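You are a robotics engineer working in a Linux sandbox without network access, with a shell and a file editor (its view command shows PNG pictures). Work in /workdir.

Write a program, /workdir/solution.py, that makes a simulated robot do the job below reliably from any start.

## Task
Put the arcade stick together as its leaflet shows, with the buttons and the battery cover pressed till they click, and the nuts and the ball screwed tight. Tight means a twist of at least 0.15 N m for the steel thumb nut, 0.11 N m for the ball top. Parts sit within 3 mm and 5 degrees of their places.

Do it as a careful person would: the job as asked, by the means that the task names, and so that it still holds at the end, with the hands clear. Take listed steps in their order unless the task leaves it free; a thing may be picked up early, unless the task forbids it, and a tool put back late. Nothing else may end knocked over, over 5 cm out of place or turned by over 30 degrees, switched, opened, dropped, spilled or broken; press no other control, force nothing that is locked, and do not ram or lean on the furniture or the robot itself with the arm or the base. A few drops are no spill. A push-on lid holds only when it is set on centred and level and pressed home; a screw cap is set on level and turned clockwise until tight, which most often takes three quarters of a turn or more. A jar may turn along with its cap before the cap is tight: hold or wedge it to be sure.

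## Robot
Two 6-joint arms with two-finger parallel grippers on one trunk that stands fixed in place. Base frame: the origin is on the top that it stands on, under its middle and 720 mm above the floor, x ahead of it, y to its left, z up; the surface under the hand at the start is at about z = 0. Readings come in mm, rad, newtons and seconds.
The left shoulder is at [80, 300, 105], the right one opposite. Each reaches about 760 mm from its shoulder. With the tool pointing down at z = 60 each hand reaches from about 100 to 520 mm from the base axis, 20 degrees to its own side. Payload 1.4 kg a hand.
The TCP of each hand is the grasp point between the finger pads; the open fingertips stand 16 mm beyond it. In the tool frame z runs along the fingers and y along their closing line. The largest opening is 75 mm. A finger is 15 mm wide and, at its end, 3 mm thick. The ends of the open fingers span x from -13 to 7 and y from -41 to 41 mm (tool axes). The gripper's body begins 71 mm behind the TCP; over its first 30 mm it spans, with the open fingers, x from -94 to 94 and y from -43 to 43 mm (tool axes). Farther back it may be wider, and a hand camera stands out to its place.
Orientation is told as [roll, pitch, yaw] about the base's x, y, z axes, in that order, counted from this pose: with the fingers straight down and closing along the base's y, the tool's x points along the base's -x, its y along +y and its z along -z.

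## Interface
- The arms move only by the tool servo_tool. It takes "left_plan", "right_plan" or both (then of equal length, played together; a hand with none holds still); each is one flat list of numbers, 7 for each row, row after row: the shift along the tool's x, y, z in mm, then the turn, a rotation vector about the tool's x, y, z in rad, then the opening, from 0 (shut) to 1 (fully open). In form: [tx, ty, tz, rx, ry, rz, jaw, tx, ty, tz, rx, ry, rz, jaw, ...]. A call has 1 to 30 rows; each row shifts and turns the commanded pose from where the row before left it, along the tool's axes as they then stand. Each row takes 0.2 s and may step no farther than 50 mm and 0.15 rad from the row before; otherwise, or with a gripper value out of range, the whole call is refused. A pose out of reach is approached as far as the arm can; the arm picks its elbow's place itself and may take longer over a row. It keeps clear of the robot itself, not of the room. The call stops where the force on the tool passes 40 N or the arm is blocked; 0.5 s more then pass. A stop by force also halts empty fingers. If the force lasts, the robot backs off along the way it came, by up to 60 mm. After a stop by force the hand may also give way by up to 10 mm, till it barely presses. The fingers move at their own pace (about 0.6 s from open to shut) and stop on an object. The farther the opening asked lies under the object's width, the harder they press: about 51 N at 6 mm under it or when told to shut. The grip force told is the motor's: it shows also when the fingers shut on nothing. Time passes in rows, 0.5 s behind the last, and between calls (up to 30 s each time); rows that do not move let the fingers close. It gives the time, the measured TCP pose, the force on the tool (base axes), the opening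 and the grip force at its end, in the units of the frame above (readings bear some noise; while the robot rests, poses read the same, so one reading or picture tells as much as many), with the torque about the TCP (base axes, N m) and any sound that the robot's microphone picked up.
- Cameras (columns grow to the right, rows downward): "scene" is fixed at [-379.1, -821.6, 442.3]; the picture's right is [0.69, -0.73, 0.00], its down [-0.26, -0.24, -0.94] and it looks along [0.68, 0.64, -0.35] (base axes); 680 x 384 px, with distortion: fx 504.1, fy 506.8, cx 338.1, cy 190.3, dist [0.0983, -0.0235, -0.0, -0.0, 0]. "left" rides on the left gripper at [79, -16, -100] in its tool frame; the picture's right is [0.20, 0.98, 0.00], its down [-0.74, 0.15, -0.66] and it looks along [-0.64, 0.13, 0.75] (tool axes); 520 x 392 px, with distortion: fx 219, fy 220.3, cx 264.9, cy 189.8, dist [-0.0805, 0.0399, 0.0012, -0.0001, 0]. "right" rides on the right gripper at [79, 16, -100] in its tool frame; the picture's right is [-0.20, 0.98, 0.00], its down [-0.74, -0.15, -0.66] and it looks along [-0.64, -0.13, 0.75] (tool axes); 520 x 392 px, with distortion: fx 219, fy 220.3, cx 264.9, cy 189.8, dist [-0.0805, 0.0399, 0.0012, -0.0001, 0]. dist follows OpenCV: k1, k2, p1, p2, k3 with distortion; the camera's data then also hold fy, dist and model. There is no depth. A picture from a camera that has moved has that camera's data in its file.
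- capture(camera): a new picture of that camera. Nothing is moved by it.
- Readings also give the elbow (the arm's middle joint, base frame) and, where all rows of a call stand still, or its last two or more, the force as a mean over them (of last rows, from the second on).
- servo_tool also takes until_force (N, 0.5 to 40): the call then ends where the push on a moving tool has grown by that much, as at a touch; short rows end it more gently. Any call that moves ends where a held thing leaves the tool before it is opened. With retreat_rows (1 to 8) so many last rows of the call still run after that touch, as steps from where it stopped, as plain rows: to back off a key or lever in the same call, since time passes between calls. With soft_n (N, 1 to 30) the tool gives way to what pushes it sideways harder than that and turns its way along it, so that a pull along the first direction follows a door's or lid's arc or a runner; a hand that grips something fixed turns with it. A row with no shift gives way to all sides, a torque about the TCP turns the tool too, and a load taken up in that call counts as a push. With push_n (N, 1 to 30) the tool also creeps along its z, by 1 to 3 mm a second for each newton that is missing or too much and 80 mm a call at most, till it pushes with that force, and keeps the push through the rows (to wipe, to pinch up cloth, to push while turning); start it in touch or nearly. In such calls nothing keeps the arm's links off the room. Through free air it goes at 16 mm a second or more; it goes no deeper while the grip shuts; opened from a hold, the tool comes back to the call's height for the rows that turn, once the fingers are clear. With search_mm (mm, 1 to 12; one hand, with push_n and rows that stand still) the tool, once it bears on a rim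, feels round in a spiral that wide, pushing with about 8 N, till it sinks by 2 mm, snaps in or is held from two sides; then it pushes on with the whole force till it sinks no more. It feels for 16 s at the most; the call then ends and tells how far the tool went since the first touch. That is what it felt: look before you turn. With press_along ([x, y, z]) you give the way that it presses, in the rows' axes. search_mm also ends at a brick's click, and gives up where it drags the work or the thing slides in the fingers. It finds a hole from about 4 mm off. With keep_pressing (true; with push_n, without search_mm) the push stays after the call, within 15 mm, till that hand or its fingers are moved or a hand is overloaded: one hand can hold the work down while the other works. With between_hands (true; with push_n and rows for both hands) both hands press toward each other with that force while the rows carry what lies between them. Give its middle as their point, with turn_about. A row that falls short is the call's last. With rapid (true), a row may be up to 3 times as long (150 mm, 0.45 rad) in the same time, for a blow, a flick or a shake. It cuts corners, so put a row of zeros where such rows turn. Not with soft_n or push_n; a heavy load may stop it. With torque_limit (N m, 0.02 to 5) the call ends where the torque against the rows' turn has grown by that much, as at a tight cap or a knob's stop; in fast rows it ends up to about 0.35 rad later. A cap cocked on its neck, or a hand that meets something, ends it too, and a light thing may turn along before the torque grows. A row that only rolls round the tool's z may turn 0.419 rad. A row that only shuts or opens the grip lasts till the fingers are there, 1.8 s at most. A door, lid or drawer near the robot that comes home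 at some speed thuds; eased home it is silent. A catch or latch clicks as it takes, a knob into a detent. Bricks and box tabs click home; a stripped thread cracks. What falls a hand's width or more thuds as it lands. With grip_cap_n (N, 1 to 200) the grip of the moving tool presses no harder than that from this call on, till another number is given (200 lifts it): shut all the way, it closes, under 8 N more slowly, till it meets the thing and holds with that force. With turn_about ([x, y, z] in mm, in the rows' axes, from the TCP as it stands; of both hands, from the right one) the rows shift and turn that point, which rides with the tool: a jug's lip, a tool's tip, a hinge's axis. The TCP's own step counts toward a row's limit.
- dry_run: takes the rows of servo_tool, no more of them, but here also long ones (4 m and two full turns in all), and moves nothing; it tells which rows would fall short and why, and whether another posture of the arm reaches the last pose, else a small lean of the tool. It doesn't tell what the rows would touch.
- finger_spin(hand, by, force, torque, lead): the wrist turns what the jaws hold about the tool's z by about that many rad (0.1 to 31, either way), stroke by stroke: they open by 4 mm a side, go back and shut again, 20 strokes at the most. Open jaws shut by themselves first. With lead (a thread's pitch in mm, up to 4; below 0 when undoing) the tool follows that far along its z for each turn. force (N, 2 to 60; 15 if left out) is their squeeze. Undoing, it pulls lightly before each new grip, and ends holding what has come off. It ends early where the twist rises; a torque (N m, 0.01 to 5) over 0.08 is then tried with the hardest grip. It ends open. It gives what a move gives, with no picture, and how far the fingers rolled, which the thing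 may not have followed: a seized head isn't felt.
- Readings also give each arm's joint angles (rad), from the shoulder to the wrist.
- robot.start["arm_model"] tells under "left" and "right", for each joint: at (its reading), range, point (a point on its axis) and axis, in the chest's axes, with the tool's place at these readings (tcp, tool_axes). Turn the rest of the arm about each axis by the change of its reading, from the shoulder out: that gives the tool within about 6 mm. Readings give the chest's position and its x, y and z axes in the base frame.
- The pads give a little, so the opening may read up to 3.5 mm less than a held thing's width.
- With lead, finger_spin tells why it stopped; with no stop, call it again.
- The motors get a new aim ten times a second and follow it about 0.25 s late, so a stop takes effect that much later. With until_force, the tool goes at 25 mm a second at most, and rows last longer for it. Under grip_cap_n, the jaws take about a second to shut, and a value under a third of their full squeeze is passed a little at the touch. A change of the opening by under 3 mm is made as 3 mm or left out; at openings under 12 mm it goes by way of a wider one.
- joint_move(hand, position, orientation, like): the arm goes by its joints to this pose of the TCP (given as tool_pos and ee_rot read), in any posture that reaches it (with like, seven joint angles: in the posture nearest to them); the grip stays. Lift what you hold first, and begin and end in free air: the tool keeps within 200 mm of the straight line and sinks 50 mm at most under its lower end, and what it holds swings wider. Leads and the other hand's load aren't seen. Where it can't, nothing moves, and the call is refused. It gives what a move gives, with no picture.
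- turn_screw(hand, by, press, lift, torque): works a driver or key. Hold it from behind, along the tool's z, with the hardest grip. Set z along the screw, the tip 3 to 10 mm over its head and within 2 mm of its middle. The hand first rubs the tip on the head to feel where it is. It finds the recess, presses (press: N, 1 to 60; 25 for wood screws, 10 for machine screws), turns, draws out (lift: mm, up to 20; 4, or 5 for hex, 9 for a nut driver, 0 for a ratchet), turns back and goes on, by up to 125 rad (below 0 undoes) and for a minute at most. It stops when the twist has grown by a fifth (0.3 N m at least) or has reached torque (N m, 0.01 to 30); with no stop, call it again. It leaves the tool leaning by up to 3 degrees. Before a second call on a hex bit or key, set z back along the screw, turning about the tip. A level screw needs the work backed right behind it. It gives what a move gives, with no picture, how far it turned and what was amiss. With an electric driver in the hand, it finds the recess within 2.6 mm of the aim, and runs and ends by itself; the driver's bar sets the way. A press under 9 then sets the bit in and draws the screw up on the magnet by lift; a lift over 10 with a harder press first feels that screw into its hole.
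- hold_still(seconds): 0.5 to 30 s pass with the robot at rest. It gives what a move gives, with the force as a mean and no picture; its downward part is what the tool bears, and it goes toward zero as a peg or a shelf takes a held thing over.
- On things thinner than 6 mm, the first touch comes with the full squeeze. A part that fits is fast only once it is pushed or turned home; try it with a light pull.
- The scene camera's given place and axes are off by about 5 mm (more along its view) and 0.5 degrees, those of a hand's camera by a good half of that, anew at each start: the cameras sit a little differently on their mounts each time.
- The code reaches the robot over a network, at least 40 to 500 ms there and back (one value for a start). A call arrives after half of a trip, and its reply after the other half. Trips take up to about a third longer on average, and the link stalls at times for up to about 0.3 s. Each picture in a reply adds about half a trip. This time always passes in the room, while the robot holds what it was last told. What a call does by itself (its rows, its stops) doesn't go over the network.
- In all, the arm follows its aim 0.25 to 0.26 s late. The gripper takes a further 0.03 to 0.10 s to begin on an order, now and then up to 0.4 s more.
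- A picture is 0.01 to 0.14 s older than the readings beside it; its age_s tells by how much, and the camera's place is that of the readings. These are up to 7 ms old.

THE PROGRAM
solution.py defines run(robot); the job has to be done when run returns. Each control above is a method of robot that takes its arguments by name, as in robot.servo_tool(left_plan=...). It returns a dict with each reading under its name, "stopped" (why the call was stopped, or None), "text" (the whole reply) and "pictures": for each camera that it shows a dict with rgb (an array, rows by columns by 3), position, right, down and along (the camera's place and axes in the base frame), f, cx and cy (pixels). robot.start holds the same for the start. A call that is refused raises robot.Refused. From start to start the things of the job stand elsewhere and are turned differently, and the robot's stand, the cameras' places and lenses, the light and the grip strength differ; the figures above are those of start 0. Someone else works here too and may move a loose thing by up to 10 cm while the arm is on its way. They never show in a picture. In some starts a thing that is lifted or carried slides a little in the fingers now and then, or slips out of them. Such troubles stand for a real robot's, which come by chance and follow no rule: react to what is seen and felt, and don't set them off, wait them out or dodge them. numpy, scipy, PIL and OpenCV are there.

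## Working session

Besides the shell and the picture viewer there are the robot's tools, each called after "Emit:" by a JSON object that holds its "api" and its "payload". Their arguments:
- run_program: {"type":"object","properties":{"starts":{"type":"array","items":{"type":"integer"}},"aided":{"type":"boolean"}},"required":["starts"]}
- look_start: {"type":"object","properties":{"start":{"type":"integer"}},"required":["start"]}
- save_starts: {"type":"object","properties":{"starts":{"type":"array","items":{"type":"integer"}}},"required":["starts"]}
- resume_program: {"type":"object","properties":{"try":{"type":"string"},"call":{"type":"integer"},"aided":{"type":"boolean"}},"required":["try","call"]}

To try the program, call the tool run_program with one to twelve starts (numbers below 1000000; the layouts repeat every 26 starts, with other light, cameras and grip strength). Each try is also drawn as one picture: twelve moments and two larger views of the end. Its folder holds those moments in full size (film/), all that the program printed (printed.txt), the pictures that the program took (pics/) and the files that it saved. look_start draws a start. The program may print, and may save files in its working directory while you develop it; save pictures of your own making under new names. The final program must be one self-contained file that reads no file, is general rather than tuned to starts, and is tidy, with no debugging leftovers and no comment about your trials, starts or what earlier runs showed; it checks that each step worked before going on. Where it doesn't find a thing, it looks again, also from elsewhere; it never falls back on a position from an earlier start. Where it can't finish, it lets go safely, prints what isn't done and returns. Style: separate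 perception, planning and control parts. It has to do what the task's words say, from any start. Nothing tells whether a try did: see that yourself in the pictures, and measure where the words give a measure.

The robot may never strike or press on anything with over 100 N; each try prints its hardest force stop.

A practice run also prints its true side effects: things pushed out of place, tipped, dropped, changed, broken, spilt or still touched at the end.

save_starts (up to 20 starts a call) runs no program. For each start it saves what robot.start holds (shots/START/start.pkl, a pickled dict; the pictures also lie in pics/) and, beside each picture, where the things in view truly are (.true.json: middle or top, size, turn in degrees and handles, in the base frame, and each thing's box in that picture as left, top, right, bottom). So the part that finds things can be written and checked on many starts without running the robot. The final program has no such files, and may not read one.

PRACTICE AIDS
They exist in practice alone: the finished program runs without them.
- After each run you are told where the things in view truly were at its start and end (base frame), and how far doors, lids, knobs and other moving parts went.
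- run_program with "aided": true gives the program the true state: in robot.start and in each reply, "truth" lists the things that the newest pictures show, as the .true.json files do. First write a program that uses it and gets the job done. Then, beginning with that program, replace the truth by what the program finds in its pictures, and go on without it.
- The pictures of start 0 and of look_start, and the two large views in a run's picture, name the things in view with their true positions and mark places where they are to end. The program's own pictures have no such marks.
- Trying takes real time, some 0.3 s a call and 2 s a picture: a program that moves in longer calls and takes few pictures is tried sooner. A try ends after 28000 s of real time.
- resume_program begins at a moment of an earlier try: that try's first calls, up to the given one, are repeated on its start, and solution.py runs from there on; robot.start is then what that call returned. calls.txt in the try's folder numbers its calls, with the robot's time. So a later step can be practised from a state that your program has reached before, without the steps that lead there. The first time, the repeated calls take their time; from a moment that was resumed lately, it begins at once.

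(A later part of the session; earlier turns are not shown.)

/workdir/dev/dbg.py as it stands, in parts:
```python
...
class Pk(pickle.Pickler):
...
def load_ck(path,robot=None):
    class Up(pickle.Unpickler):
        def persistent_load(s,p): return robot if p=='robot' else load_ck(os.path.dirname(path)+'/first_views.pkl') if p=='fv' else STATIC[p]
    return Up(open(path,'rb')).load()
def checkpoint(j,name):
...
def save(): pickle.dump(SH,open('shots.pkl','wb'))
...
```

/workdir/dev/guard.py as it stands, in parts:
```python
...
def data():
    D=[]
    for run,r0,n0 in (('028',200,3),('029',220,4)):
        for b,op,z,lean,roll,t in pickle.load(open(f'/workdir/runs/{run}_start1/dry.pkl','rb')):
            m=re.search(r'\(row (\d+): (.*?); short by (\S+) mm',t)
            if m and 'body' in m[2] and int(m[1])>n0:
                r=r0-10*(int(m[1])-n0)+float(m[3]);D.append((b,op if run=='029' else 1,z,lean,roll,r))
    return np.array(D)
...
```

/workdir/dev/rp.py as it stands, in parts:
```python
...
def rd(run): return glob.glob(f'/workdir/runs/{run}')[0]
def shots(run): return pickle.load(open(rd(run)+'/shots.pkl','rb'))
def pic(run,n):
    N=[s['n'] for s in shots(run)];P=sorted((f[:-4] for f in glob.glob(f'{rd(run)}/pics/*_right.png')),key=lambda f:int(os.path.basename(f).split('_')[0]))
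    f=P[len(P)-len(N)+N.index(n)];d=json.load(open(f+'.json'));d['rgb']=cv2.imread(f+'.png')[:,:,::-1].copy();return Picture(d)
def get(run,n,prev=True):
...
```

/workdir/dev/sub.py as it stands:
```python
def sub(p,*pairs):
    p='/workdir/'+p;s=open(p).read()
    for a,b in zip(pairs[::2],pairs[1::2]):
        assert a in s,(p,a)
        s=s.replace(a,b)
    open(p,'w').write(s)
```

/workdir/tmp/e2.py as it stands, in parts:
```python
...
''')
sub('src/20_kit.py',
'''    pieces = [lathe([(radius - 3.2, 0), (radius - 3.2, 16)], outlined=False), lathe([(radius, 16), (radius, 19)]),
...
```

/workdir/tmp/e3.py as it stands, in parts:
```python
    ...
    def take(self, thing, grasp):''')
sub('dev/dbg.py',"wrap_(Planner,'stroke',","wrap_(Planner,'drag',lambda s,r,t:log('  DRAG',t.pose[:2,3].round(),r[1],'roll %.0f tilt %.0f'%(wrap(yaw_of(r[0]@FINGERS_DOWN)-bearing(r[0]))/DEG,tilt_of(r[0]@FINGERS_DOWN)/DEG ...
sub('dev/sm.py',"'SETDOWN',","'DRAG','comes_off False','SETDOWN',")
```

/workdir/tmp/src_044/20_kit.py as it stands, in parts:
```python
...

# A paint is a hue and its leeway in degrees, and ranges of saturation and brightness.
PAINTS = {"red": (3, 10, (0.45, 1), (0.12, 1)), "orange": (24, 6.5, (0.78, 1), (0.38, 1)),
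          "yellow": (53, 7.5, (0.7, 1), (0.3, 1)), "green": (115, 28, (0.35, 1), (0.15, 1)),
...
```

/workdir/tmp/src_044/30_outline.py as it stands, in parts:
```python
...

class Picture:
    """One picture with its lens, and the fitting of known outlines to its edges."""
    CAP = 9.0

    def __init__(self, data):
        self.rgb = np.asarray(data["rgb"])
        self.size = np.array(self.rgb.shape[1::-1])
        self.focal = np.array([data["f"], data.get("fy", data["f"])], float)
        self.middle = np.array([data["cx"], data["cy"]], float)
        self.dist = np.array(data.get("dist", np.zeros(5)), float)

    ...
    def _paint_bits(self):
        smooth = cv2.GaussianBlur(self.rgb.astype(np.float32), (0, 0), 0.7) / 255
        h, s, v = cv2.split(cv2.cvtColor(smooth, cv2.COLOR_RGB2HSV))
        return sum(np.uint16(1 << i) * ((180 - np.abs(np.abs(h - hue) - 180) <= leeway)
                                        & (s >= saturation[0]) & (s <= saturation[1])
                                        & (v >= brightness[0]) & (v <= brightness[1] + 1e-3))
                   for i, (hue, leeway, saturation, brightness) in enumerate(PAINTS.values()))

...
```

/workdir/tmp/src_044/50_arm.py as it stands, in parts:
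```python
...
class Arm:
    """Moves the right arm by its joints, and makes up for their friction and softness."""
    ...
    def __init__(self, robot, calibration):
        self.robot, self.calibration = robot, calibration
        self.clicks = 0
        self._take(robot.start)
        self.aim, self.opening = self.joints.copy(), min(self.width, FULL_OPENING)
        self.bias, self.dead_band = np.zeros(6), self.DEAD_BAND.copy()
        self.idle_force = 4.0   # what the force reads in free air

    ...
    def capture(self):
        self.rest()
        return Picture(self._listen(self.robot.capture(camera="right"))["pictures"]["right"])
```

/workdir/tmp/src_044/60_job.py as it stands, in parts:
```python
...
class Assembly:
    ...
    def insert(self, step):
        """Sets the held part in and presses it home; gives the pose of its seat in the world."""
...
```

View /workdir/tmp/o.png

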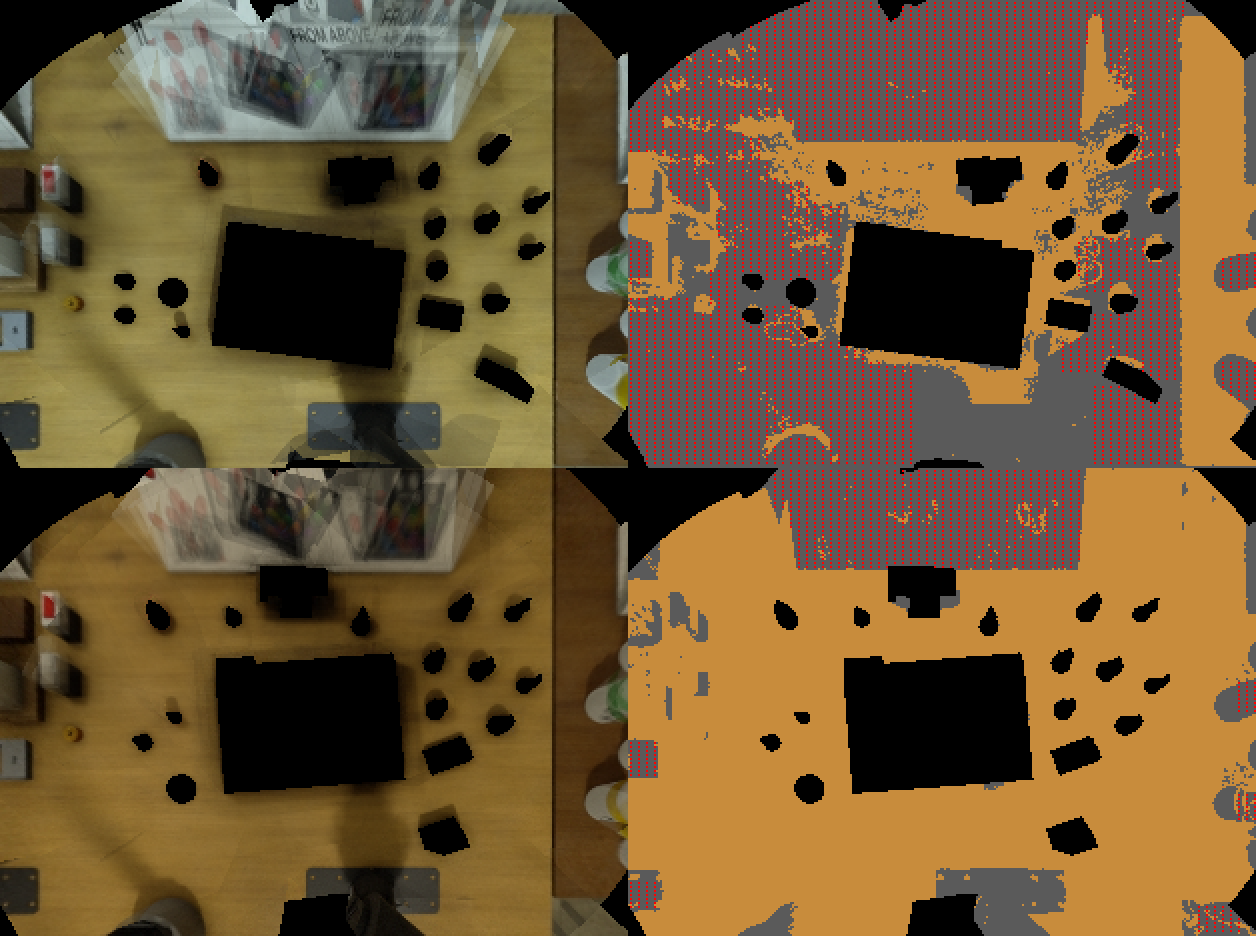

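Emit:
{"api": "save_starts", "payload": {"starts": [200,201,202,203,204,205,206,207,208,209,210,211,212,213,214,215,216,217,218,219]}}

```text
shots/200: start.pkl, pics/000_scene.true.json, pics/000_right.true.json, pics/000_left.true.json
shots/201: start.pkl, pics/000_scene.true.json, pics/000_right.true.json, pics/000_left.true.json
shots/202: start.pkl, pics/000_scene.true.json, pics/000_right.true.json, pics/000_left.true.json
shots/203: start.pkl, pics/000_scene.true.json, pics/000_right.true.json, pics/000_left.true.json
shots/204: start.pkl, pics/000_scene.true.json, pics/000_right.true.json, pics/000_left.true.json
shots/205: start.pkl, pics/000_scene.true.json, pics/000_right.true.json, pics/000_left.true.json
shots/206: start.pkl, pics/000_scene.true.json, pics/000_right.true.json, pics/000_left.true.json
shots/207: start.pkl, pics/000_scene.true.json, pics/000_right.true.json, pics/000_left.true.json
shots/208: start.pkl, pics/000_scene.true.json, pics/000_right.true.json, pics/000_left.true.json
shots/209: start.pkl, pics/000_scene.true.json, pics/000_right.true.json, pics/000_left.true.json
shots/210: start.pkl, pics/000_scene.true.json, pics/000_right.true.json, pics/000_left.true.json
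shots/211: start.pkl, pics/000_scene.true.json, pics/000_right.true.json, pics/000_left.true.json
shots/212: start.pkl, pics/000_scene.true.json, pics/000_right.true.json, pics/000_left.true.json
shots/213: start.pkl, pics/000_scene.true.json, pics/000_right.true.json, pics/000_left.true.json
shots/214: start.pkl, pics/000_scene.true.json, pics/000_right.true.json, pics/000_left.true.json
shots/215: start.pkl, pics/000_scene.true.json, pics/000_right.true.json, pics/000_left.true.json
shots/216: start.pkl, pics/000_scene.true.json, pics/000_right.true.json, pics/000_left.true.json
shots/217: start.pkl, pics/000_scene.true.json, pics/000_right.true.json, pics/000_left.true.json
shots/218: start.pkl, pics/000_scene.true.json, pics/000_right.true.json, pics/000_left.true.json
shots/219: start.pkl, pics/000_scene.true.json, pics/000_right.true.json, pics/000_left.true.json
```

```bash
cd /workdir; ls shots | wc -l; ls shots/200 shots/200/pics; df -h . | tail -1; ls -d runs/*/ | wc -l; ls runs/*/first_views.pkl | wc -l;  ls runs/*/shots.pkl | wc -l
```

```text
46
shots/200:
pics
start.pkl

shots/200/pics:
000_left.json
000_left.png
000_left.true.json
000_right.json
000_right.png
000_right.true.json
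000_scene.json
000_scene.png
000_scene.true.json
/dev/vda        252G  7.4G   74G  10% /
139
23
74
```

```bash
cd /workdir/dev; cat > t46.py <<'EOF'
import glob,cv2,numpy as np,re
F={}
for f in sorted(glob.glob('/workdir/runs/*/pics/000_right.png'))+glob.glob('/workdir/shots/*/pics/000_right.png'):
    n=int(re.search(r'(?:start|shots/)(\d+)',f).group(1));F.setdefault(n,f)
print(len(F))
N=sorted(F)[-36:]
ims=[]
for n in N:
    im=cv2.resize(cv2.imread(F[n]),(208,157),interpolation=cv2.INTER_AREA);cv2.putText(im,str(n),(4,16),0,.55,(0,0,255),2);ims.append(im)
cv2.imwrite('/workdir/tmp/o.png',np.vstack([np.hstack(ims[i:i+6]) for i in range(0,36,6)]))
EOF
python t46.py
```

```text
92
```

View /workdir/tmp/o.png

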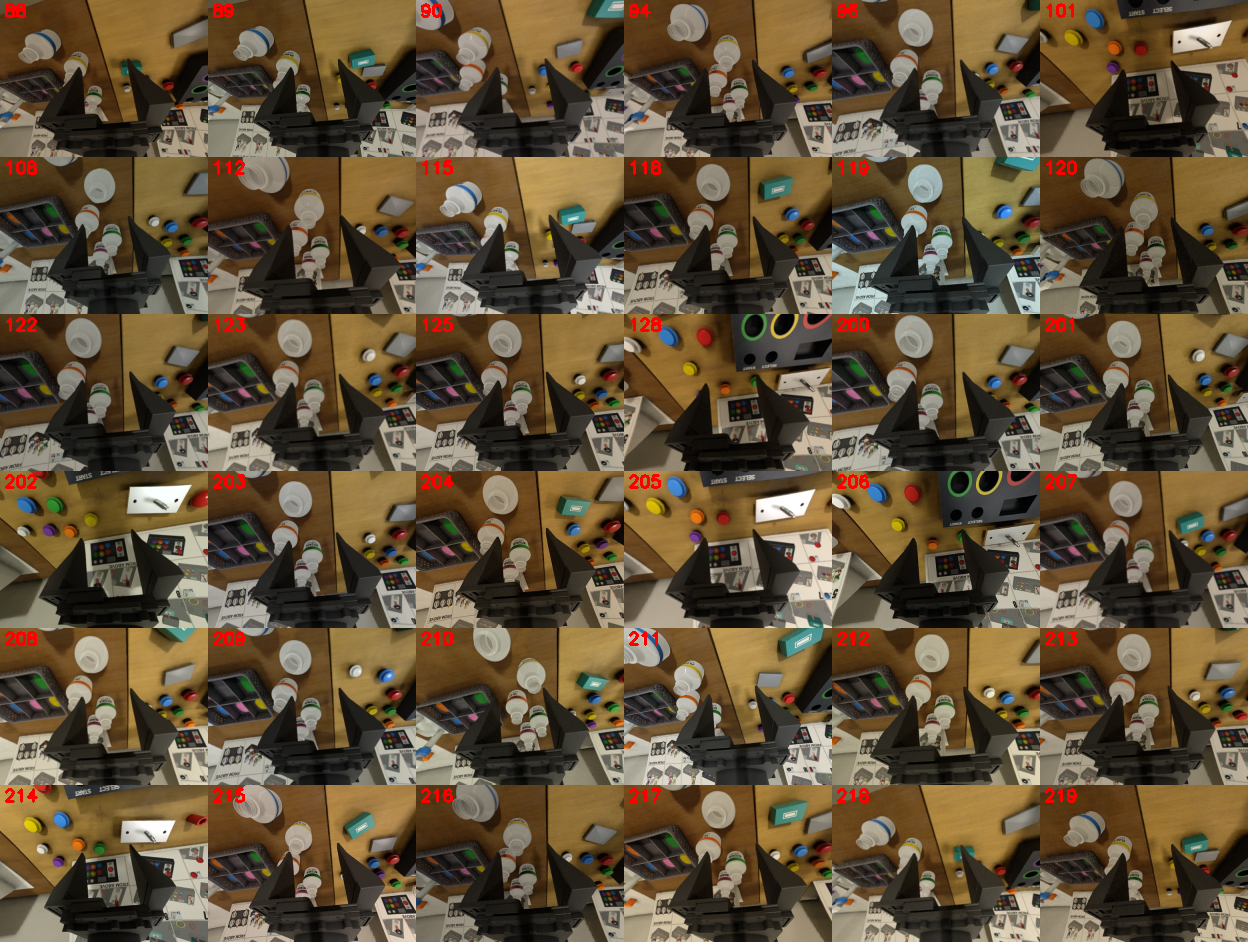

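```bash
cd /workdir/dev; cat > t47.py <<'EOF'
import glob,cv2,numpy as np,re,os,pickle
F={}
for d in sorted(glob.glob('/workdir/runs/0[2-4]*/')):
    P=sorted(glob.glob(d+'pics/*_right.png'),key=lambda f:int(os.path.basename(f).split('_')[0]))
    if len(P)>19 and (int(d.split('/')[-2][:3]) in (26,31,32,33,34,35,36,37,38,40,41,45)): F[int(re.search(r'start(\d+)',d).group(1))]=P[:19]
R=[]
for n,P in sorted(F.items()):
    I=[cv2.imread(f)[:,:,::-1].astype(np.float32) for f in P]
    hand=np.array([i[335:385,170:400].reshape(-1,3).mean(0) for i in I])
    px=np.vstack([cv2.GaussianBlur(i,(0,0),1.5)[:200:4,::4].reshape(-1,3) for i in I[1:11]])
    hsv=cv2.cvtColor(px[None]/255,cv2.COLOR_RGB2HSV)[0];w=(abs(hsv[:,0]-40)<18)&(hsv[:,1]>.35)&(hsv[:,2]>.3)
    tab=np.median(px[w],0);hs=np.median(hsv[w],0)
    g=(hsv[:,1]<.3)&(hsv[:,2]>.4);wh=px[g].mean(0)
    lc=lambda c:np.log(c[...,[0,2]]/c[...,[1]])
    R.append(np.r_[n,lc(hand[0]),lc(hand[1:11].mean(0)),lc(hand[1:11]).std(0),lc(tab),lc(wh),hs,hand[0].mean(),w.mean()])
R=np.array(R);np.set_printoptions(precision=3,suppress=True,linewidth=200);np.save('/workdir/tmp/cast.npy',R)
print(len(R),'n hand0(r,b) hand(r,b) std tab(r,b) white(r,b) h s v handv share')
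o=np.argsort(R[:,11]);print(R[np.r_[o[:5],o[-6:]]])
print('mean',R.mean(0));print('std',R.std(0));print('min',R.min(0));print('max',R.max(0))
for nm,c in (('hand0',1),('hand',3),('white',9)):
    d=R[:,7:9]-R[:,c:c+2];print(nm,'tab minus',d.mean(0),d.std(0),np.abs(d-d.mean(0)).max(0),[np.polyfit(R[:,c+k],R[:,7+k],1)[0].round(2) for k in (0,1)])
EOF
python t47.py
```

```text
65 n hand0(r,b) hand(r,b) std tab(r,b) white(r,b) h s v handv share
[[ 44.      0.208  -0.273   0.212  -0.264   0.017   0.021   0.378  -0.895   0.143  -0.152  33.07    0.727   0.479  32.487   0.513]
 [  3.      0.153  -0.201   0.145  -0.187   0.009   0.012   0.334  -0.797   0.114  -0.146  34.729   0.68    0.545  33.338   0.536]
 [ 21.      0.151  -0.219   0.153  -0.226   0.007   0.015   0.326  -0.808   0.108  -0.16   35.322   0.683   0.611  47.137   0.545]
 [ 90.      0.065  -0.069   0.069  -0.077   0.005   0.007   0.276  -0.638   0.068  -0.076  35.898   0.601   0.565  45.199   0.514]
 [ 19.      0.137  -0.208   0.138  -0.208   0.008   0.014   0.307  -0.767   0.089  -0.136  35.912   0.659   0.616  41.438   0.548]
 [  5.     -0.02   -0.074  -0.017  -0.075   0.007   0.008   0.198  -0.643  -0.004  -0.074  41.097   0.569   0.562  50.723   0.539]
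 [108.     -0.025  -0.092  -0.023  -0.088   0.009   0.015   0.199  -0.697  -0.011  -0.082  41.597   0.594   0.48   52.594   0.493]
 [ 66.     -0.02   -0.121  -0.015  -0.116   0.008   0.011   0.2    -0.723  -0.007  -0.092  41.694   0.601   0.491  36.078   0.475]
 [ 50.     -0.032  -0.145  -0.035  -0.115   0.004   0.006   0.178  -0.692  -0.028  -0.084  43.202   0.581   0.568  35.964   0.576]
 [ 72.     -0.119  -0.065  -0.115  -0.027   0.005   0.009   0.145  -0.674  -0.077  -0.031  45.705   0.559   0.459  16.708   0.431]
 [119.     -0.131  -0.01   -0.129  -0.015   0.003   0.008   0.108  -0.639  -0.102  -0.019  48.559   0.528   0.503  39.956   0.48 ]]
mean [56.585  0.06  -0.154  0.062 -0.147  0.008  0.013  0.261 -0.752  0.046 -0.112 38.377  0.636  0.535 38.122  0.525]
std [38.882  0.061  0.066  0.059  0.057  0.003  0.005  0.044  0.071  0.04   0.035  2.364  0.041  0.047  9.844  0.031]
min [ 0.    -0.131 -0.302 -0.129 -0.268  0.003  0.006  0.108 -0.895 -0.102 -0.174 33.07   0.528  0.457 14.301  0.431]
max [128.      0.208  -0.01    0.212  -0.015   0.017   0.037   0.378  -0.597   0.143  -0.019  48.559   0.727   0.634  59.975   0.602]
hand0 tab minus [ 0.2   -0.598] [0.021 0.036] [0.077 0.102] [np.float64(0.7), np.float64(0.94)]
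hand tab minus [ 0.199 -0.605] [0.017 0.032] [0.061 0.063] [np.float64(0.74), np.float64(1.12)]
white tab minus [ 0.215 -0.64 ] [0.007 0.043] [0.021 0.103] [np.float64(1.09), np.float64(1.85)]
```

```bash
cd /workdir/dev; cat t32.py; sed -n 75,175p ../src/30_outline.py; grep -n "Picture(" ../src/*.py *.py | cut -c1-120 | head -30
```

```text
"""survey replay on the first 18 shots of runs; compares with the checkpoint's things"""
import sys;sys.path.insert(0,'/workdir/dev')
from rp import *
for d in sorted(sum((glob.glob('/workdir/runs/'+p) for p in sys.argv[1:]),[])):
    if not os.path.exists(d+'/shots.pkl') or not os.path.exists(d+'/ck_0.pkl'): continue
    run=os.path.basename(d);S=shots(run)[:18];j,_=load_ck(d+'/ck_0.pkl');dbg.A[0]=j;old=j.scene.loose;j.scene.loose=[];j.scene.clutter=np.zeros((0,3))
    sh=[Shot(pic(run,s['n']),Stance(**s['stance'])) for s in S];t0=time.time();j.take_stock(sh)
    print(run,len(old),len(j.scene.loose),'%.0fs'%(time.time()-t0),'min %.2f'%min(t.score for t in j.scene.loose),'lost',[(t.kind.name,t.pose[:2,3].round()) for t in old if not any(u.kind is t.kind and apart(u.pose,t.pose)<4 for u in j.scene.loose)],'new',[(t.kind.name,t.pose[:2,3].round(),round(t.score,2)) for t in j.scene.loose if not any(u.kind is t.kind and apart(u.pose,t.pose)<4 for u in old)])
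        lengths = np.linalg.norm(sides, axis=1) + 1e-9
        ends = np.cumsum(lengths)
        marks = np.arange(0.1, ends[-1], 0.25 + ends[-1] / 2500)
        i = np.searchsorted(ends, marks)
        ways = sides[i] / lengths[i, None]
        points = corners[i] + (marks - ends[i] + lengths[i])[:, None] * ways
        seen = carry(pose, points)
        pixels = self.pixels(seen)
        shown = self.shows(pixels) & (seen[:, 2] > 15)
        run = np.cumsum(shown * np.minimum(np.linalg.norm(pixels - np.roll(pixels, 1, 0), axis=1), 2.5))
        chosen = np.diff(run // np.clip(2.5, run[-1] / 260, run[-1] / 12 + 1e-3), prepend=0) > 0
        return points[chosen], ways[chosen]

    def outline(self, pieces, pose, blockers=(), keep=None):
        """The visible outline points in the thing's frame, their pixels and outward normals.

        Blockers are (piece, its pose in the camera's frame, margin)."""
        eye = inverse(pose)[:3, 3]
        points, ways = [], []
        for piece in pieces:
            if piece.outlined:
                rim, way = self._rim(piece, pose)
                free = np.ones(len(rim), bool) if keep is None else keep(rim)
                for other in pieces:
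                    if other is not piece:
                        free &= ~other.hides(eye, 2 * rim - eye if piece.blends else rim, -0.15)
                points.append(rim[free])
                ways.append(way[free])
        points, ways = np.vstack(points), np.vstack(ways)
        seen = carry(pose, points)
        free = ~self.hidden(seen, blockers)
        points, ways, seen = points[free], ways[free], seen[free]
        pixels = self.pixels(seen)
        tangent = self.pixels(carry(pose, points + 0.05 * ways)) - pixels
        tangent /= np.linalg.norm(tangent, axis=1)[:, None] + 1e-12
        return points, pixels, tangent[:, ::-1] * [1, -1]

    @staticmethod
    def hidden(points, blockers):
        hidden = np.zeros(len(points), bool)
        for piece, pose, margin in blockers:
            back = inverse(pose)
            hidden |= piece.hides(back[:3, 3], carry(back, points), margin)
        return hidden

    def edge_strength(self, pixels, normals):
        """Capped contrast across an outline; pixels may hold several trial outlines."""
        by_x, by_y = (self.sample(slope, pixels) for slope in self._edge_maps()[1])
        across = np.linalg.norm(by_x * normals[..., :1] + by_y * normals[..., 1:], axis=-1)
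        along = np.linalg.norm(by_y * normals[..., :1] - by_x * normals[..., 1:], axis=-1)
        return np.clip(across - 0.5 * along, 0, self.CAP).mean(-1) / self.CAP

    def _best_slide(self, pixels, normals, reach):
        """The shift in the picture that lays an outline best on edges."""
        steps = np.arange(-np.ceil(reach), np.ceil(reach) + 1)
        slides = np.stack(np.meshgrid(steps, steps), -1).reshape(-1, 2)
        few = slice(None, None, max(1, len(pixels) // 120))
        score = self.edge_strength(pixels[few] + slides[:, None], normals[few])
        return slides[np.argmax(score * (1 - 0.15 * (slides ** 2).sum(1) / reach ** 2))]

    def _edge_offsets(self, pixels, normals, reach):
        """How far the nearest clear edge lies along each normal, and its contrast."""
        steps = np.arange(-reach - 2, reach + 2.01, 0.25)
        line = pixels[:, None] + steps[:, None] * normals[:, None]
        aside = normals[:, None, ::-1] * [1, -1]
        profile = sum(self.sample(self._edge_maps()[0], line + k * aside, cv2.INTER_CUBIC) for k in (-1, 0, 1)) / 3
        slope = 4 * np.linalg.norm(gaussian_filter1d(profile, 2.2, axis=1, order=1), axis=2)
        peak = (slope[:, 1:-1] >= slope[:, :-2]) & (slope[:, 1:-1] > slope[:, 2:]) & (np.abs(steps[1:-1]) <= reach)
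        merit = peak * np.sqrt(slope[:, 1:-1]) * np.exp(-0.5 * (steps[1:-1] / reach) ** 2)
        row, best = np.arange(len(pixels)), merit.argmax(1) + 1
        before, top, after = (slope[row, best + k] for k in (-1, 0, 1))
        offset = steps[best] + 0.125 * (before - after) / np.minimum(before - 2 * top + after, -1e-6)
        return np.clip(offset, -reach, reach), top * peak.any(1)

    def fit(self, pieces, pose, covariance, blockers=(), reach=3.0, keep=None):
        """Moves a thing's pose, as far as its covariance allows, till its outline lies on edges."""
        prior, guess = np.linalg.inv(covariance), pose
        stages = ([None] if reach > 3 else []) + [3.0, 2.0, 1.5, 1.5]
        for window in stages:
            points, pixels, normals = self.outline(pieces, pose, blockers, keep)
            if len(points) < 10:
                return Fit(guess, np.zeros((6, 6)), np.zeros(6), len(points), 0.0)
            if window is None:
                offsets, trust = normals @ self._best_slide(pixels, normals, reach), np.ones(len(points))
            else:
                offsets, contrast = self._edge_offsets(pixels, normals, window)
                trust = np.clip((contrast - 2.0) / 8.0, 0, 1)
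            rates = jacobian(lambda s: (self.pixels(carry(pose @ nudge(s), points)) * normals).sum(1), np.zeros(6))
            strayed, step = step_of(inverse(guess) @ pose), np.zeros(6)
            noise = 0.6 * max(1.0, np.sqrt(len(points) / 60))
            for width in (2.0, 1.0, 0.5, 0.5) if window else (50.0,):
                weight = trust / (1 + ((offsets - rates @ step) / (width * (window or 2.0) / 2)) ** 2) / noise ** 2
                information, pull = rates.T @ (weight[:, None] * rates), rates.T @ (weight * offsets)
                step = np.linalg.solve(information + prior, pull - prior @ strayed)
            pose = pose @ nudge(step)
        measured = np.linalg.solve(information + 1e-4 * prior, pull - information @ step)
        on_edge = (np.abs(offsets - rates @ step) < 0.8) & (trust > 0.1)
        return Fit(pose, information, measured, len(points), on_edge.mean())


../src/50_arm.py:117:        return Picture(self._listen(self.robot.capture(camera="right"))["pictures"]["right"])
cal1.py:13:        pic=Picture(l[2]);st=stance_of(l)
hx.py:29:        c=s.robot.capture(camera='right');d=c['pictures']['right'];s.pic=Picture(d);s.truth_now=c.get('truth')
rp.py:10:    f=P[len(P)-len(N)+N.index(n)];d=json.load(open(f+'.json'));d['rgb']=cv2.imread(f+'.png')[:,:,::-1].copy();r
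shp.py:14:        st=stance_of(l);pic=Picture(l[2]);V.append(dict(pic=pic,cam=cal.camera(st),block=handblock(cal,st),tag
t10.py:7:        V.append(View(Picture(l['data']),cal.camera(st),[(p,tool@T,3) for p,T in hand_pieces(st.width)]+[(CASE_
t11.py:7:    cal=Calibration(L[0]['seat']);sc=Scene(cal);shots=[Shot(Picture(l['data']),Stance(**l['stance'])) for l in 
t13.py:10:            sh=Shot(Picture(l['data']),Stance(**l['stance']));e,cov=cal.case_in_view(sh.stance);f=sc._fit_case
t14.py:7:    L,cal,truth=load(s);sc=Scene(cal);shots=[Shot(Picture(l['data']),Stance(**l['stance'])) for l in L]
t21.py:7:L,cal,truth=load(s);sc=Scene(cal);shots=[Shot(Picture(l['data']),Stance(**l['stance'])) for l in L]
t6.py:9:        P.append((Picture(d),np.mean([v['st'].width for v in sel])))
t9.py:7:        pic=Picture(l['data']);st=Stance(**l['stance']);cam=cal.camera(st);back=inverse(cam)
```

```bash
cd /workdir/dev; cat > t48.py <<'EOF'
import glob,cv2,numpy as np,re
R=np.load('/workdir/tmp/cast.npy');np.set_printoptions(precision=3,suppress=True,linewidth=200)
def est(rgb,lim,it):
    px=cv2.GaussianBlur(rgb.astype(np.float32),(0,0),2)[::4,::4].reshape(-1,3);w=np.array([1.05,1,.89])
    for _ in range(it):
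        b=px/w;g=(np.ptp(b,axis=1)<lim*b.max(1))&(px.max(1)<245);m=px[g].mean(0);w=m/m[1]
    return np.log(w[[0,2]])
I=[cv2.imread(sorted(glob.glob(f'/workdir/runs/*_start{int(n)}/pics/000_right.png'))[0])[:,:,::-1] for n in R[:,0]]
for lim,it in ((.3,1),(.3,2),(.35,1),(.25,3),(.2,3),(.4,1)):
    E=np.array([est(i,lim,it) for i in I]);d=R[:,7:9]-E
    tab=np.exp(np.c_[d[:,0]+E[:,0].mean(),0*d[:,0],d[:,1]+E[:,1].mean()]).astype(np.float32);h=cv2.cvtColor(tab[None]/2,cv2.COLOR_RGB2HSV)[0]
    print(lim,it,np.exp(E.mean(0)),E.std(0),'res',d.std(0),'hue',h[:,0].std(),h[:,0].min(),h[:,0].max(),'sat',h[:,1].min(),h[:,1].max())
EOF
python t48.py
```

```text
0.3 1 [1.059 0.881] [0.043 0.039] res [0.007 0.04 ] hue 0.40259537 37.422512 39.404655 sat 0.5991562 0.6660569
0.3 2 [1.06 0.88] [0.046 0.043] res [0.007 0.038] hue 0.49740198 37.127262 39.697975 sat 0.6034303 0.6659275
0.35 1 [1.061 0.878] [0.044 0.04 ] res [0.007 0.04 ] hue 0.42248496 37.345543 39.49697 sat 0.5997408 0.6663268
0.25 3 [1.058 0.883] [0.046 0.042] res [0.007 0.039] hue 0.48843542 37.189327 39.661697 sat 0.60339695 0.6653346
0.2 3 [1.055 0.886] [0.046 0.042] res [0.007 0.039] hue 0.46252337 37.271107 39.56802 sat 0.6021385 0.6638635
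0.4 1 [1.064 0.875] [0.043 0.038] res [0.008 0.041] hue 0.45321533 37.269547 39.533108 sat 0.5967894 0.6670453
```

```bash
cd /workdir; python - <<'EOF'
import sys
sys.path.insert(0,'/workdir/dev')
from sub import sub
sub('src/20_kit.py','''# A paint is a hue and its leeway in degrees, and ranges of saturation and brightness.
''','''# A paint is a hue and its leeway in degrees, and ranges of saturation and brightness, under a warm white light.
WHITE_LIGHT = np.array([1.06, 1.0, 0.88])
''')
sub('src/30_outline.py','''class Picture:
''','''def white_balance(data):
    """Gains for red, green and blue that take a camera's colour cast off the grey and white things in a picture."""
    colours = cv2.GaussianBlur(np.float32(data["rgb"]), (0, 0), 2).reshape(-1, 3) / WHITE_LIGHT
    grey = colours[(np.ptp(colours, axis=1) < 0.3 * colours.max(1)) & (colours.max(1) < 245)].mean(0)
    return np.float32(grey[1] / grey)


class Picture:
''','''    def __init__(self, data):
        self.rgb = np.asarray(data["rgb"])
''','''    def __init__(self, data, gains):
        self.rgb, self.gains = np.asarray(data["rgb"]), gains
''','''        smooth = cv2.GaussianBlur(self.rgb.astype(np.float32), (0, 0), 0.7) / 255
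''','''        smooth = np.minimum(cv2.GaussianBlur(self.rgb * self.gains / 255, (0, 0), 0.7), 1)
''')
sub('src/50_arm.py','''        self.clicks = 0
''','''        self.clicks, self.gains = 0, white_balance(robot.start["pictures"]["right"])
''','''["pictures"]["right"])


''' if False else '''self.robot.capture(camera="right"))["pictures"]["right"])''','''self.robot.capture(camera="right"))["pictures"]["right"], self.gains)''')
sub('dev/rp.py',"return Picture(d)","return Picture(d,gains(run))",'def pic(run,n):','''@cache
def gains(run): return white_balance(dict(rgb=cv2.imread(sorted(glob.glob('/workdir/runs/*_start%s/pics/000_right.png'%rd(run).split('start')[1]))[0])[:,:,::-1].copy()))
def pic(run,n):''')
sub('dev/dbg.py',"    return Up(open(path,'rb')).load()","    Picture.gains=Arm.gains=np.ones(3,np.float32)\n    return Up(open(path,'rb')).load()")
EOF
for s in 115 118 120 122; do echo "#### $s"; grep -n -m3 -B7 -E "out of reach, appr|could not be picked" runs/045_start$s/debug.txt | cut -c1-290 | head -42; done
```

```text
#### 115
240-  FALL put [   0.1 -102.8   19.2] tilt 40 s 1.00
241-  TRUTH scene [('arcade stick case', [317.0, -202.0, 32.0], [0.0, 65.0], -99.0, 0), ('battery pack', [-46.0, -101.0, 15.0], [0.0, 30.0], 88.0, 90), ('battery cover', [230.0, -393.0, 7.0], [0.0, 14.0], -123.0, 0)]
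242-  TRUTH right [('arcade stick case', [317.0, -202.0, 32.0], [0.0, 65.0], -99.0, 0), ('battery pack', [-46.0, -101.0, 15.0], [0.0, 30.0], 88.0, 90), ('battery cover', [230.0, -393.0, 7.0], [0.0, 14.0], -123.0, 0)]
243-    #243 t438 n31 tcp [-30.2 -99.7 147. ] y2 F [-0.4  1.2  1.1] Mz 0.01 w 0.0 g 16.1  
244-  shot #245
245-    #246 t443 n13 tcp [  -7.3 -133.2  147.5] y72 F [ 0.4  0.1 -0.4] Mz -0.04 w 0.0 g 16.3  ['the right forearm leant on something, up to 19 N']
246-  shot #248
247:    #249 t447 n14 tcp [  11.2 -146.1  158. ] y97 F [ 3.4 -4.6 -1.1] Mz -0.02 w 0.0 g 15.6  ["right hand out of reach, approached as far as the arm can: row 7 (row 7: the arm would meet the robot's body; short by 3.0 mm and 0.07 rad)", 'the right forearm leant on something, up to 22 N']
248-  TROUBLE the arm was stopped (out of reach)
249-  shot #251
250:    #252 t450 n21 tcp [  -0.9 -119.3  152.4] y99 F [ 1.7 -7.1 -2.3] Mz -0.02 w 0.0 g 15.5  ["right hand out of reach, approached as far as the arm can: row 4 (row 4: the arm would meet the robot's body; short by 23.0 mm and 0.0 rad)", 'the right forearm leant on something, up to 19 N']
251-  TROUBLE the arm was stopped (out of reach)
252-  shot #255
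253-  FALL near [   0. -103.    0.] views 4 -> [ -28.5 -106.3   28. ] tilt 152 s 0.67 #255
254-  FALL seen None
255-CHECKPOINT ck_r3 call 255
256:    #256 t479 n8 tcp [   1.  -121.   154.5] y98 F [ 2.7 -5.4 -1.5] Mz 0.02 w 0.0 g 16.3  ["right hand out of reach, approached as far as the arm can: row 2 (row 2: the arm would meet the robot's body; short by 24.0 mm and 0.0 rad)", 'the right forearm leant on something, up to 18 N']
#### 118
1272-  shot #1292
1273-    #1293 t2098 n12 tcp [151.2  43.4 148.5] y-176 F [-0.4  0.1  0.4] Mz -0.05 w 0.0 g 41.6  
1274-  shot #1295
1275-  FALL near [120.  40.   0.] views 4 -> [112.   39.4   8. ] tilt 89 s 0.93 #1295
1276-  FALL seen [112.   39.4   8. ] tilt 89 s 0.93
1277-  FALL again [112.   39.4   8. ] tilt 89 s 0.93
1278-  FALL waist lean 40 rel 49 roll -83 open 32
1279:    #1296 t2115 n28 tcp [104.5   5.4 147.7] y43 F [0.1 1.6 0.6] Mz 0.0 w 32.1 g 0.0  ["right hand out of reach, approached as far as the arm can: row 20 (row 20: the arm would meet the robot's body; short by 3.0 mm and 0.07 rad)"]
#### 120
269-    #301 t383 n1 tcp [ 520.7 -326.3   19.4] y1 F [-1.7  0.5 -0.6] Mz -0.01 w 73.6 g 0.1  
270-    #303 t385 n1 tcp [ 520.4 -325.4   19.4] y1 F [ 2.2 -0.5  1.1] Mz -0.02 w 73.6 g 0.2  
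271-    #305 t387 n1 tcp [ 519.2 -326.8   17.9] y1 F [ 2.8 -0.4  0.2] Mz -0.03 w 73.6 g 0.1  
272-  settled 2.5 -1.2
273-    #308 t392 n1 tcp [ 518.3 -324.5   17.5] y1 F [ 0.9 -0.1  1.2] Mz -0.01 w 0.3 g 0.1 {'grip_cap_n': 40.0} 
274-    #309 t394 n1 tcp [ 518.4 -323.6   17.4] y1 F [-0.8 -0.1 -0.5] Mz 0.0 w 73.4 g 0.2  
275-    #310 t395 n3 tcp [ 517.3 -323.8   32.7] y1 F [ 0.  -0.1 -1.2] Mz -0.01 w 73.4 g 0.1  
276:  TROUBLE the battery cover could not be picked up
#### 122
73-    #67 t107 n1 tcp [ 111.1 -400.1   49.4] y-58 F [0.6 0.7 0.9] Mz -0.03 w 41.8 g 0.0  
74-  settled 1.7 -0.1
75-    #69 t110 n2 tcp [ 111.7 -401.2   40.7] y-58 F [ 0.7 -0.2  0.5] Mz 0.01 w 41.8 g 0.1  
76-  settled 0.7 0.7
77-    #71 t113 n1 tcp [ 111.2 -400.5   39.4] y-58 F [ 0.8 -0.9  1.5] Mz 0.03 w 29.6 g 34.9 {'grip_cap_n': 40.0} 
78-  shot #73
79-  grasped [-9.67 -0.59 38.12] axis [16.2 -0.3] 0.95
80:    #74 t116 n4 tcp [ 112.1 -401.3   39.6] y-58 F [-0.2  0.1 -0.7] Mz 0.0 w 29.6 g 35.5  ["right hand out of reach, approached as far as the arm can: row 2 (row 2: the arm would meet the robot's body; short by 4.0 mm and 0.0 rad)"]
--
934-  shot #998
935-    #999 t1677 n12 tcp [125.1  43.2 148.6] y-171 F [0.9 3.3 1.4] Mz -0.01 w 0.0 g 27.9  
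936-  shot #1001
937-  FALL near [96. 38.  0.] views 4 -> [89.2 39.1  7.9] tilt 89 s 0.93 #1001
938-  FALL seen [89.2 39.1  7.9] tilt 89 s 0.93
939-  FALL again [89.2 39.1  7.9] tilt 89 s 0.93
940-  FALL waist lean 40 rel 49 roll -87 open 32
941:    #1002 t1696 n30 tcp [ 81.1   1.6 150.6] y48 F [ 0.9 -1.5 -1.1] Mz 0.02 w 31.9 g 0.0  ["right hand out of reach, approached as far as the arm can: row 21 (row 21: the arm would meet the robot's body; short by 2.0 mm and 0.052 rad)"]
```

```bash
cd /workdir; awk '/=== 1 battery cover/{f=1} /=== 2 white/{f=0} f' runs/045_start120/debug.txt | grep -vE "^    #|settled|may_pass" | cut -c1-200 | head -120
```

```text
=== 1 battery cover t 130.1
CHECKPOINT ck_1 call 97
  grasp at [ 269. -410.] roll -41 lean -0 clear 25 strain 0.0 r 236 foot 87 skew 0 off [ 0. -0.] 
  shot #100
  stock 15 / 15 battery cover d [-0.3 -0.6];
  grasp at [ 268. -410.] roll -42 lean -0 clear 24 strain 0.0 r 236 foot 87 skew 0 off [0. 0.] 
  shot #103
  stock 14 / 15 LOST battery cover;
  shot #106
  case [-0.02 -0.34  0.07 -0.02  0.02  0.03] places 1
  stock 15 / 15 NEW battery cover [ 529. -322.] 0.83;
  grasp at [ 529. -322.] roll 3 lean 16 clear 2 strain 0.0 r 467 foot inf skew 0 off [-0. -1.] 
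  shot #109
  stock 15 / 15 white button d [-1.2  3. ]; battery cover d [0. 0.];
  grasp at [ 529. -322.] roll 3 lean 16 clear 2 strain 0.0 r 467 foot inf skew 0 off [-0. -1.] 
  shot #112
  stock 15 / 15 battery cover d [0. 0.];
  grasp at [ 529. -322.] roll 3 lean 16 clear 2 strain 0.0 r 467 foot inf skew 0 off [-0. -1.] 
  shot #148
  stock 15 / 15 battery cover d [0. 0.];
  grasp at [ 529. -322.] roll 3 lean 16 clear 2 strain 0.0 r 467 foot inf skew 0 off [-0. -1.] 
  shot #152
  stock 15 / 15 battery cover d [0. 0.];
  grasp at [ 529. -322.] roll 3 lean 16 clear 2 strain 0.0 r 467 foot inf skew 0 off [-0. -1.] 
  shot #174
  stock 15 / 15 battery cover d [0. 0.];
  grasp at [ 529. -322.] roll 3 lean 16 clear 2 strain 0.0 r 467 foot inf skew 0 off [-0. -1.] 
  shot #177
  stock 15 / 15 battery cover d [0. 0.];
  grasp at [ 529. -322.] roll 3 lean 16 clear 2 strain 0.0 r 467 foot inf skew 0 off [-0. -1.] 
  shot #203
  stock 15 / 15 battery cover d [0. 0.];
  grasp at [ 529. -322.] roll 3 lean 16 clear 2 strain 0.0 r 467 foot inf skew 0 off [-0. -1.] 
  shot #207
  stock 15 / 15 battery cover d [-6.6 -1.3];
  grasp at [ 522. -323.] roll 4 lean 16 clear 7 strain 0.0 r 460 foot inf skew 0 off [ 0. -1.] 
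  shot #211
  stock 15 / 15 battery cover d [0. 0.];
  grasp at [ 522. -323.] roll 4 lean 16 clear 7 strain 0.0 r 460 foot inf skew 0 off [ 0. -1.] 
  shot #214
  stock 15 / 15 battery cover d [0. 0.];
  grasp at [ 522. -323.] roll 4 lean 16 clear 7 strain 0.0 r 460 foot inf skew 0 off [ 0. -1.] 
  shot #242
  stock 15 / 15 battery cover d [0. 0.];
  grasp at [ 522. -323.] roll 4 lean 16 clear 7 strain 0.0 r 460 foot inf skew 0 off [ 0. -1.] 
  shot #246
  stock 15 / 15 battery cover d [0. 0.];
  grasp at [ 522. -323.] roll 4 lean 16 clear 7 strain 0.0 r 460 foot inf skew 0 off [ 0. -1.] 
  shot #273
  stock 15 / 15 battery cover d [0. 0.];
  grasp at [ 522. -323.] roll 4 lean 16 clear 7 strain 0.0 r 460 foot inf skew 0 off [ 0. -1.] 
  shot #276
  stock 15 / 15 battery cover d [0. 0.];
  TROUBLE the battery cover could not be picked up
  grasp at [ 522. -323.] roll 4 lean 16 clear 7 strain 0.0 r 460 foot inf skew 0 off [ 0. -1.] 
  shot #316
  stock 15 / 15 battery cover d [0. 0.];
  grasp at [ 522. -323.] roll 4 lean 16 clear 7 strain 0.0 r 460 foot inf skew 0 off [ 0. -1.] 
  shot #319
  stock 15 / 15 battery cover d [-1.4 -1.4];
  grasp at [ 521. -325.] roll 4 lean 16 clear 7 strain 0.0 r 459 foot inf skew 0 off [-0. -1.] 
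  shot #353
  stock 15 / 15 battery cover d [0. 0.];
  grasp at [ 521. -325.] roll 4 lean 16 clear 7 strain 0.0 r 459 foot inf skew 0 off [-0. -1.] 
  shot #356
  stock 15 / 15 battery cover d [0.3 0.7];
  grasp at [ 521. -324.] roll 4 lean 16 clear 7 strain 0.0 r 459 foot inf skew 0 off [-0. -1.] 
  shot #391
  stock 15 / 15 battery cover d [0. 0.];
  grasp at [ 521. -324.] roll 4 lean 16 clear 7 strain 0.0 r 459 foot inf skew 0 off [-0. -1.] 
  shot #394
  stock 15 / 15 battery cover d [0. 0.];
  grasp at [ 521. -324.] roll 4 lean 16 clear 7 strain 0.0 r 459 foot inf skew 0 off [-0. -1.] 
  shot #424
  stock 14 / 15 LOST battery cover;
  shot #428
  case [-0.21  0.37 -0.07  0.    0.03 -0.02] places 1
  stock 14 / 15
  shot #431
  case [ 1.02  0.12  0.07  0.   -0.01 -0.04] places 1
  stock 15 / 15 NEW battery cover [ 227. -454.] 0.97;
  grasp at [ 227. -454.] roll -35 lean -0 clear 37 strain 0.0 r 227 foot 69 skew 0 off [ 0. -0.] 
  shot #436
  stock 15 / 15 battery cover d [-0.   0.1];
  grasp at [ 226. -454.] roll -35 lean -0 clear 37 strain 0.0 r 227 foot 69 skew 0 off [0. 0.] 
  shot #441
  stock 15 / 15 battery cover d [0.6 0.2];
  shot #448
  grasped [-0.13  0.08 14.6 ] axis [ 0.2 -0.2] 0.97
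  shot #454
  case [-0.77  0.08  0.1  -0.02 -0.03  0.14] places 1
  held same
  shot #457
  case [ 0.24  0.32  0.07 -0.02 -0.04 -0.04] places 1
  held same
  feel_in False
  shot #463
  case [ 0.33  0.37  0.08 -0.02 -0.04 -0.01] places 1
  held SLID [ 0.96  0.26 12.71] axis [-3.5 -0.3] 0.71
  feel_in False
  shot #474
  case [-0.27  0.12  0.1  -0.02  0.   -0.05] places 1
  held same
  feel_in False
  shot #482
  case [-0.01  0.17  0.08 -0.02 -0.01 -0.07] places 1
  held same
  feel_in False
  shot #496
  case [-0.79 -0.11 -0.01  0.   -0.03  0.12] places 1
  held same
  feel_in False
  shot #511
  case [ 0.27  0.13  0.03 -0.01 -0.01 -0.13] places 1
  held same
  feel_in False
  shot #519
  case [-0.39  0.27 -0.01  0.   -0.   -0.06] places 1
  held same
  feel_in False
```

```bash
cd /workdir; awk '/=== 1 battery cover/{f=1} /=== 2 white/{f=0} f' runs/045_start120/debug.txt | awk '/shot #448/{f=1} f' | grep -E "part|held S|feel_in|TROUBLE|TRUTH right|grasp|SETDOWN" | sed -E 's/ Mz.* part/ part/' | awk '/feel_in/{print prev; print; next} /part/{prev=$0; next} {print}' | cut -c1-230 | head -70; echo; for f in runs/03[6-9]*/debug.txt runs/04[015]*/debug.txt; do echo -n "$(awk '/=== 1 battery cover/{f=1} /=== 2 white/{f=0} f' $f | grep -c 'feel_in False') "; done; echo
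```

```text
  grasped [-0.13  0.08 14.6 ] axis [ 0.2 -0.2] 0.97
    #460 t576 n3 tcp [ 370.9 -186.    69. ] y95 F [1.7 1.8 6.3] part [-0.1  2.1  8.4]  
  feel_in False
  held SLID [ 0.96  0.26 12.71] axis [-3.5 -0.3] 0.71
    #470 t586 n4 tcp [ 369.  -185.9   70.3] y95 F [ 0.9  1.6 10.4] part [ 0.1  0.1 11.5]  
  feel_in False
    #479 t595 n3 tcp [ 368.5 -185.7   70.2] y94 F [-0.2  1.3  9.2] part [-0.2 -0.5 11.5]  
  feel_in False
    #493 t609 n4 tcp [ 369.8 -185.3   70.4] y94 F [1.6 1.6 7.7] part [-0.5  0.9 11.7]  
  feel_in False
    #507 t622 n4 tcp [ 370.  -184.9   70.1] y95 F [1.6 1.4 9.3] part [-0.8  1.3 11.4]  
  feel_in False
    #516 t632 n4 tcp [ 367.2 -186.1   69.5] y94 F [ 1.6  2.6 10.5] part [ 0.1 -1.7 10.8]  
  feel_in False
    #531 t646 n4 tcp [ 370.7 -184.    69.3] y94 F [1.3 2.1 9.7] part [-1.7  2.  10.6]  
  feel_in False
    #539 t654 n4 tcp [ 367.2 -186.8   69.3] y94 F [1.7 1.5 8.5] part [ 0.8 -1.8 10.6]  
  feel_in False
    #553 t668 n3 tcp [ 371.4 -187.4   69.3] y94 F [0.7 1.4 9.7] part [ 1.7  2.5 10.6]  
  feel_in False
    #568 t682 n4 tcp [ 368.6 -185.5   69.1] y94 F [1.4 1.  7.5] part [-0.4 -0.3 10.4]  
  feel_in False
    #578 t693 n3 tcp [ 372.1 -184.8   69.6] y95 F [1.8 1.4 8.1] part [-0.9  3.3 10.8]  
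  feel_in False
    #592 t706 n4 tcp [ 368.2 -187.1   68.7] y94 F [0.4 1.6 9.3] part [ 1.1 -0.7 10. ]  
  feel_in False
  held SLID [ 0.43  0.2  13.78] axis [-4.2 -0.3] 0.72
    #599 t714 n4 tcp [ 369.7 -185.1   69.5] y95 F [2.  2.2 9.6] part [-1.5  0.8  9.7]  
  feel_in False
    #612 t727 n3 tcp [ 368.3 -188.4   69.1] y95 F [1.  2.3 8.2] part [ 1.6 -0.7  9.3]  
  feel_in False
  TROUBLE the battery cover does not go in
  TRUTH right [('arcade stick case', [305.0, -206.0, 32.0], [0.0, 65.0], -85.0, 0), ('battery pack', [362.0, -188.0, 39.0], [22.0, 55.0], 95.0, 0), ('battery cover', [362.0, -187.0, 72.0], [64.0, 80.0], 95.0, 2)]
  TRUTH right [('arcade stick case', [305.0, -206.0, 32.0], [0.0, 65.0], -85.0, 0), ('battery pack', [362.0, -188.0, 39.0], [22.0, 55.0], 95.0, 0), ('battery cover', [137.0, -105.0, 7.0], [0.0, 14.0], 45.0, 0)]
  SETDOWN [ 141.8 -103.6    0. ] yaw -134.8 tilt 0.0
  grasp at [ 142. -104.] roll -22 lean 8 clear 20 strain 0.0 r 212 foot 24 skew 0 off [-1. -0.] 
  grasp at [ 143. -104.] roll -22 lean 8 clear 19 strain 0.0 r 211 foot 24 skew 0 off [-1.  0.] 
  grasped [ 1.03  0.07 16.05] axis [-7.9  0.1] 0.97
  held SLID [ 0.11 -0.06 16.51] axis [-8.7  0.2] 0.77
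    #663 t782 n4 tcp [ 371.9 -190.2   70.6] y94 F [1.7 0.7 6.8] part [1.8 3.  8.3]  
  feel_in False
    #678 t798 n4 tcp [ 370.7 -189.3   70.8] y94 F [0.7 1.1 5.7] part [0.8 1.8 8.4]  
  feel_in False
    #691 t810 n3 tcp [ 369.3 -190.2   65.2] y94 F [-0.7 -0.6  0.1] part [1.7 0.3 2.9]  
  feel_in True

0 0 0 0 0 0 0 13 5 0 2 0 0 0 0 6 7 0 0 1 0 0 0 2 11 0 0 0 0 0 5 0 0 0 0 1 0 16 0 13 8 0 
```

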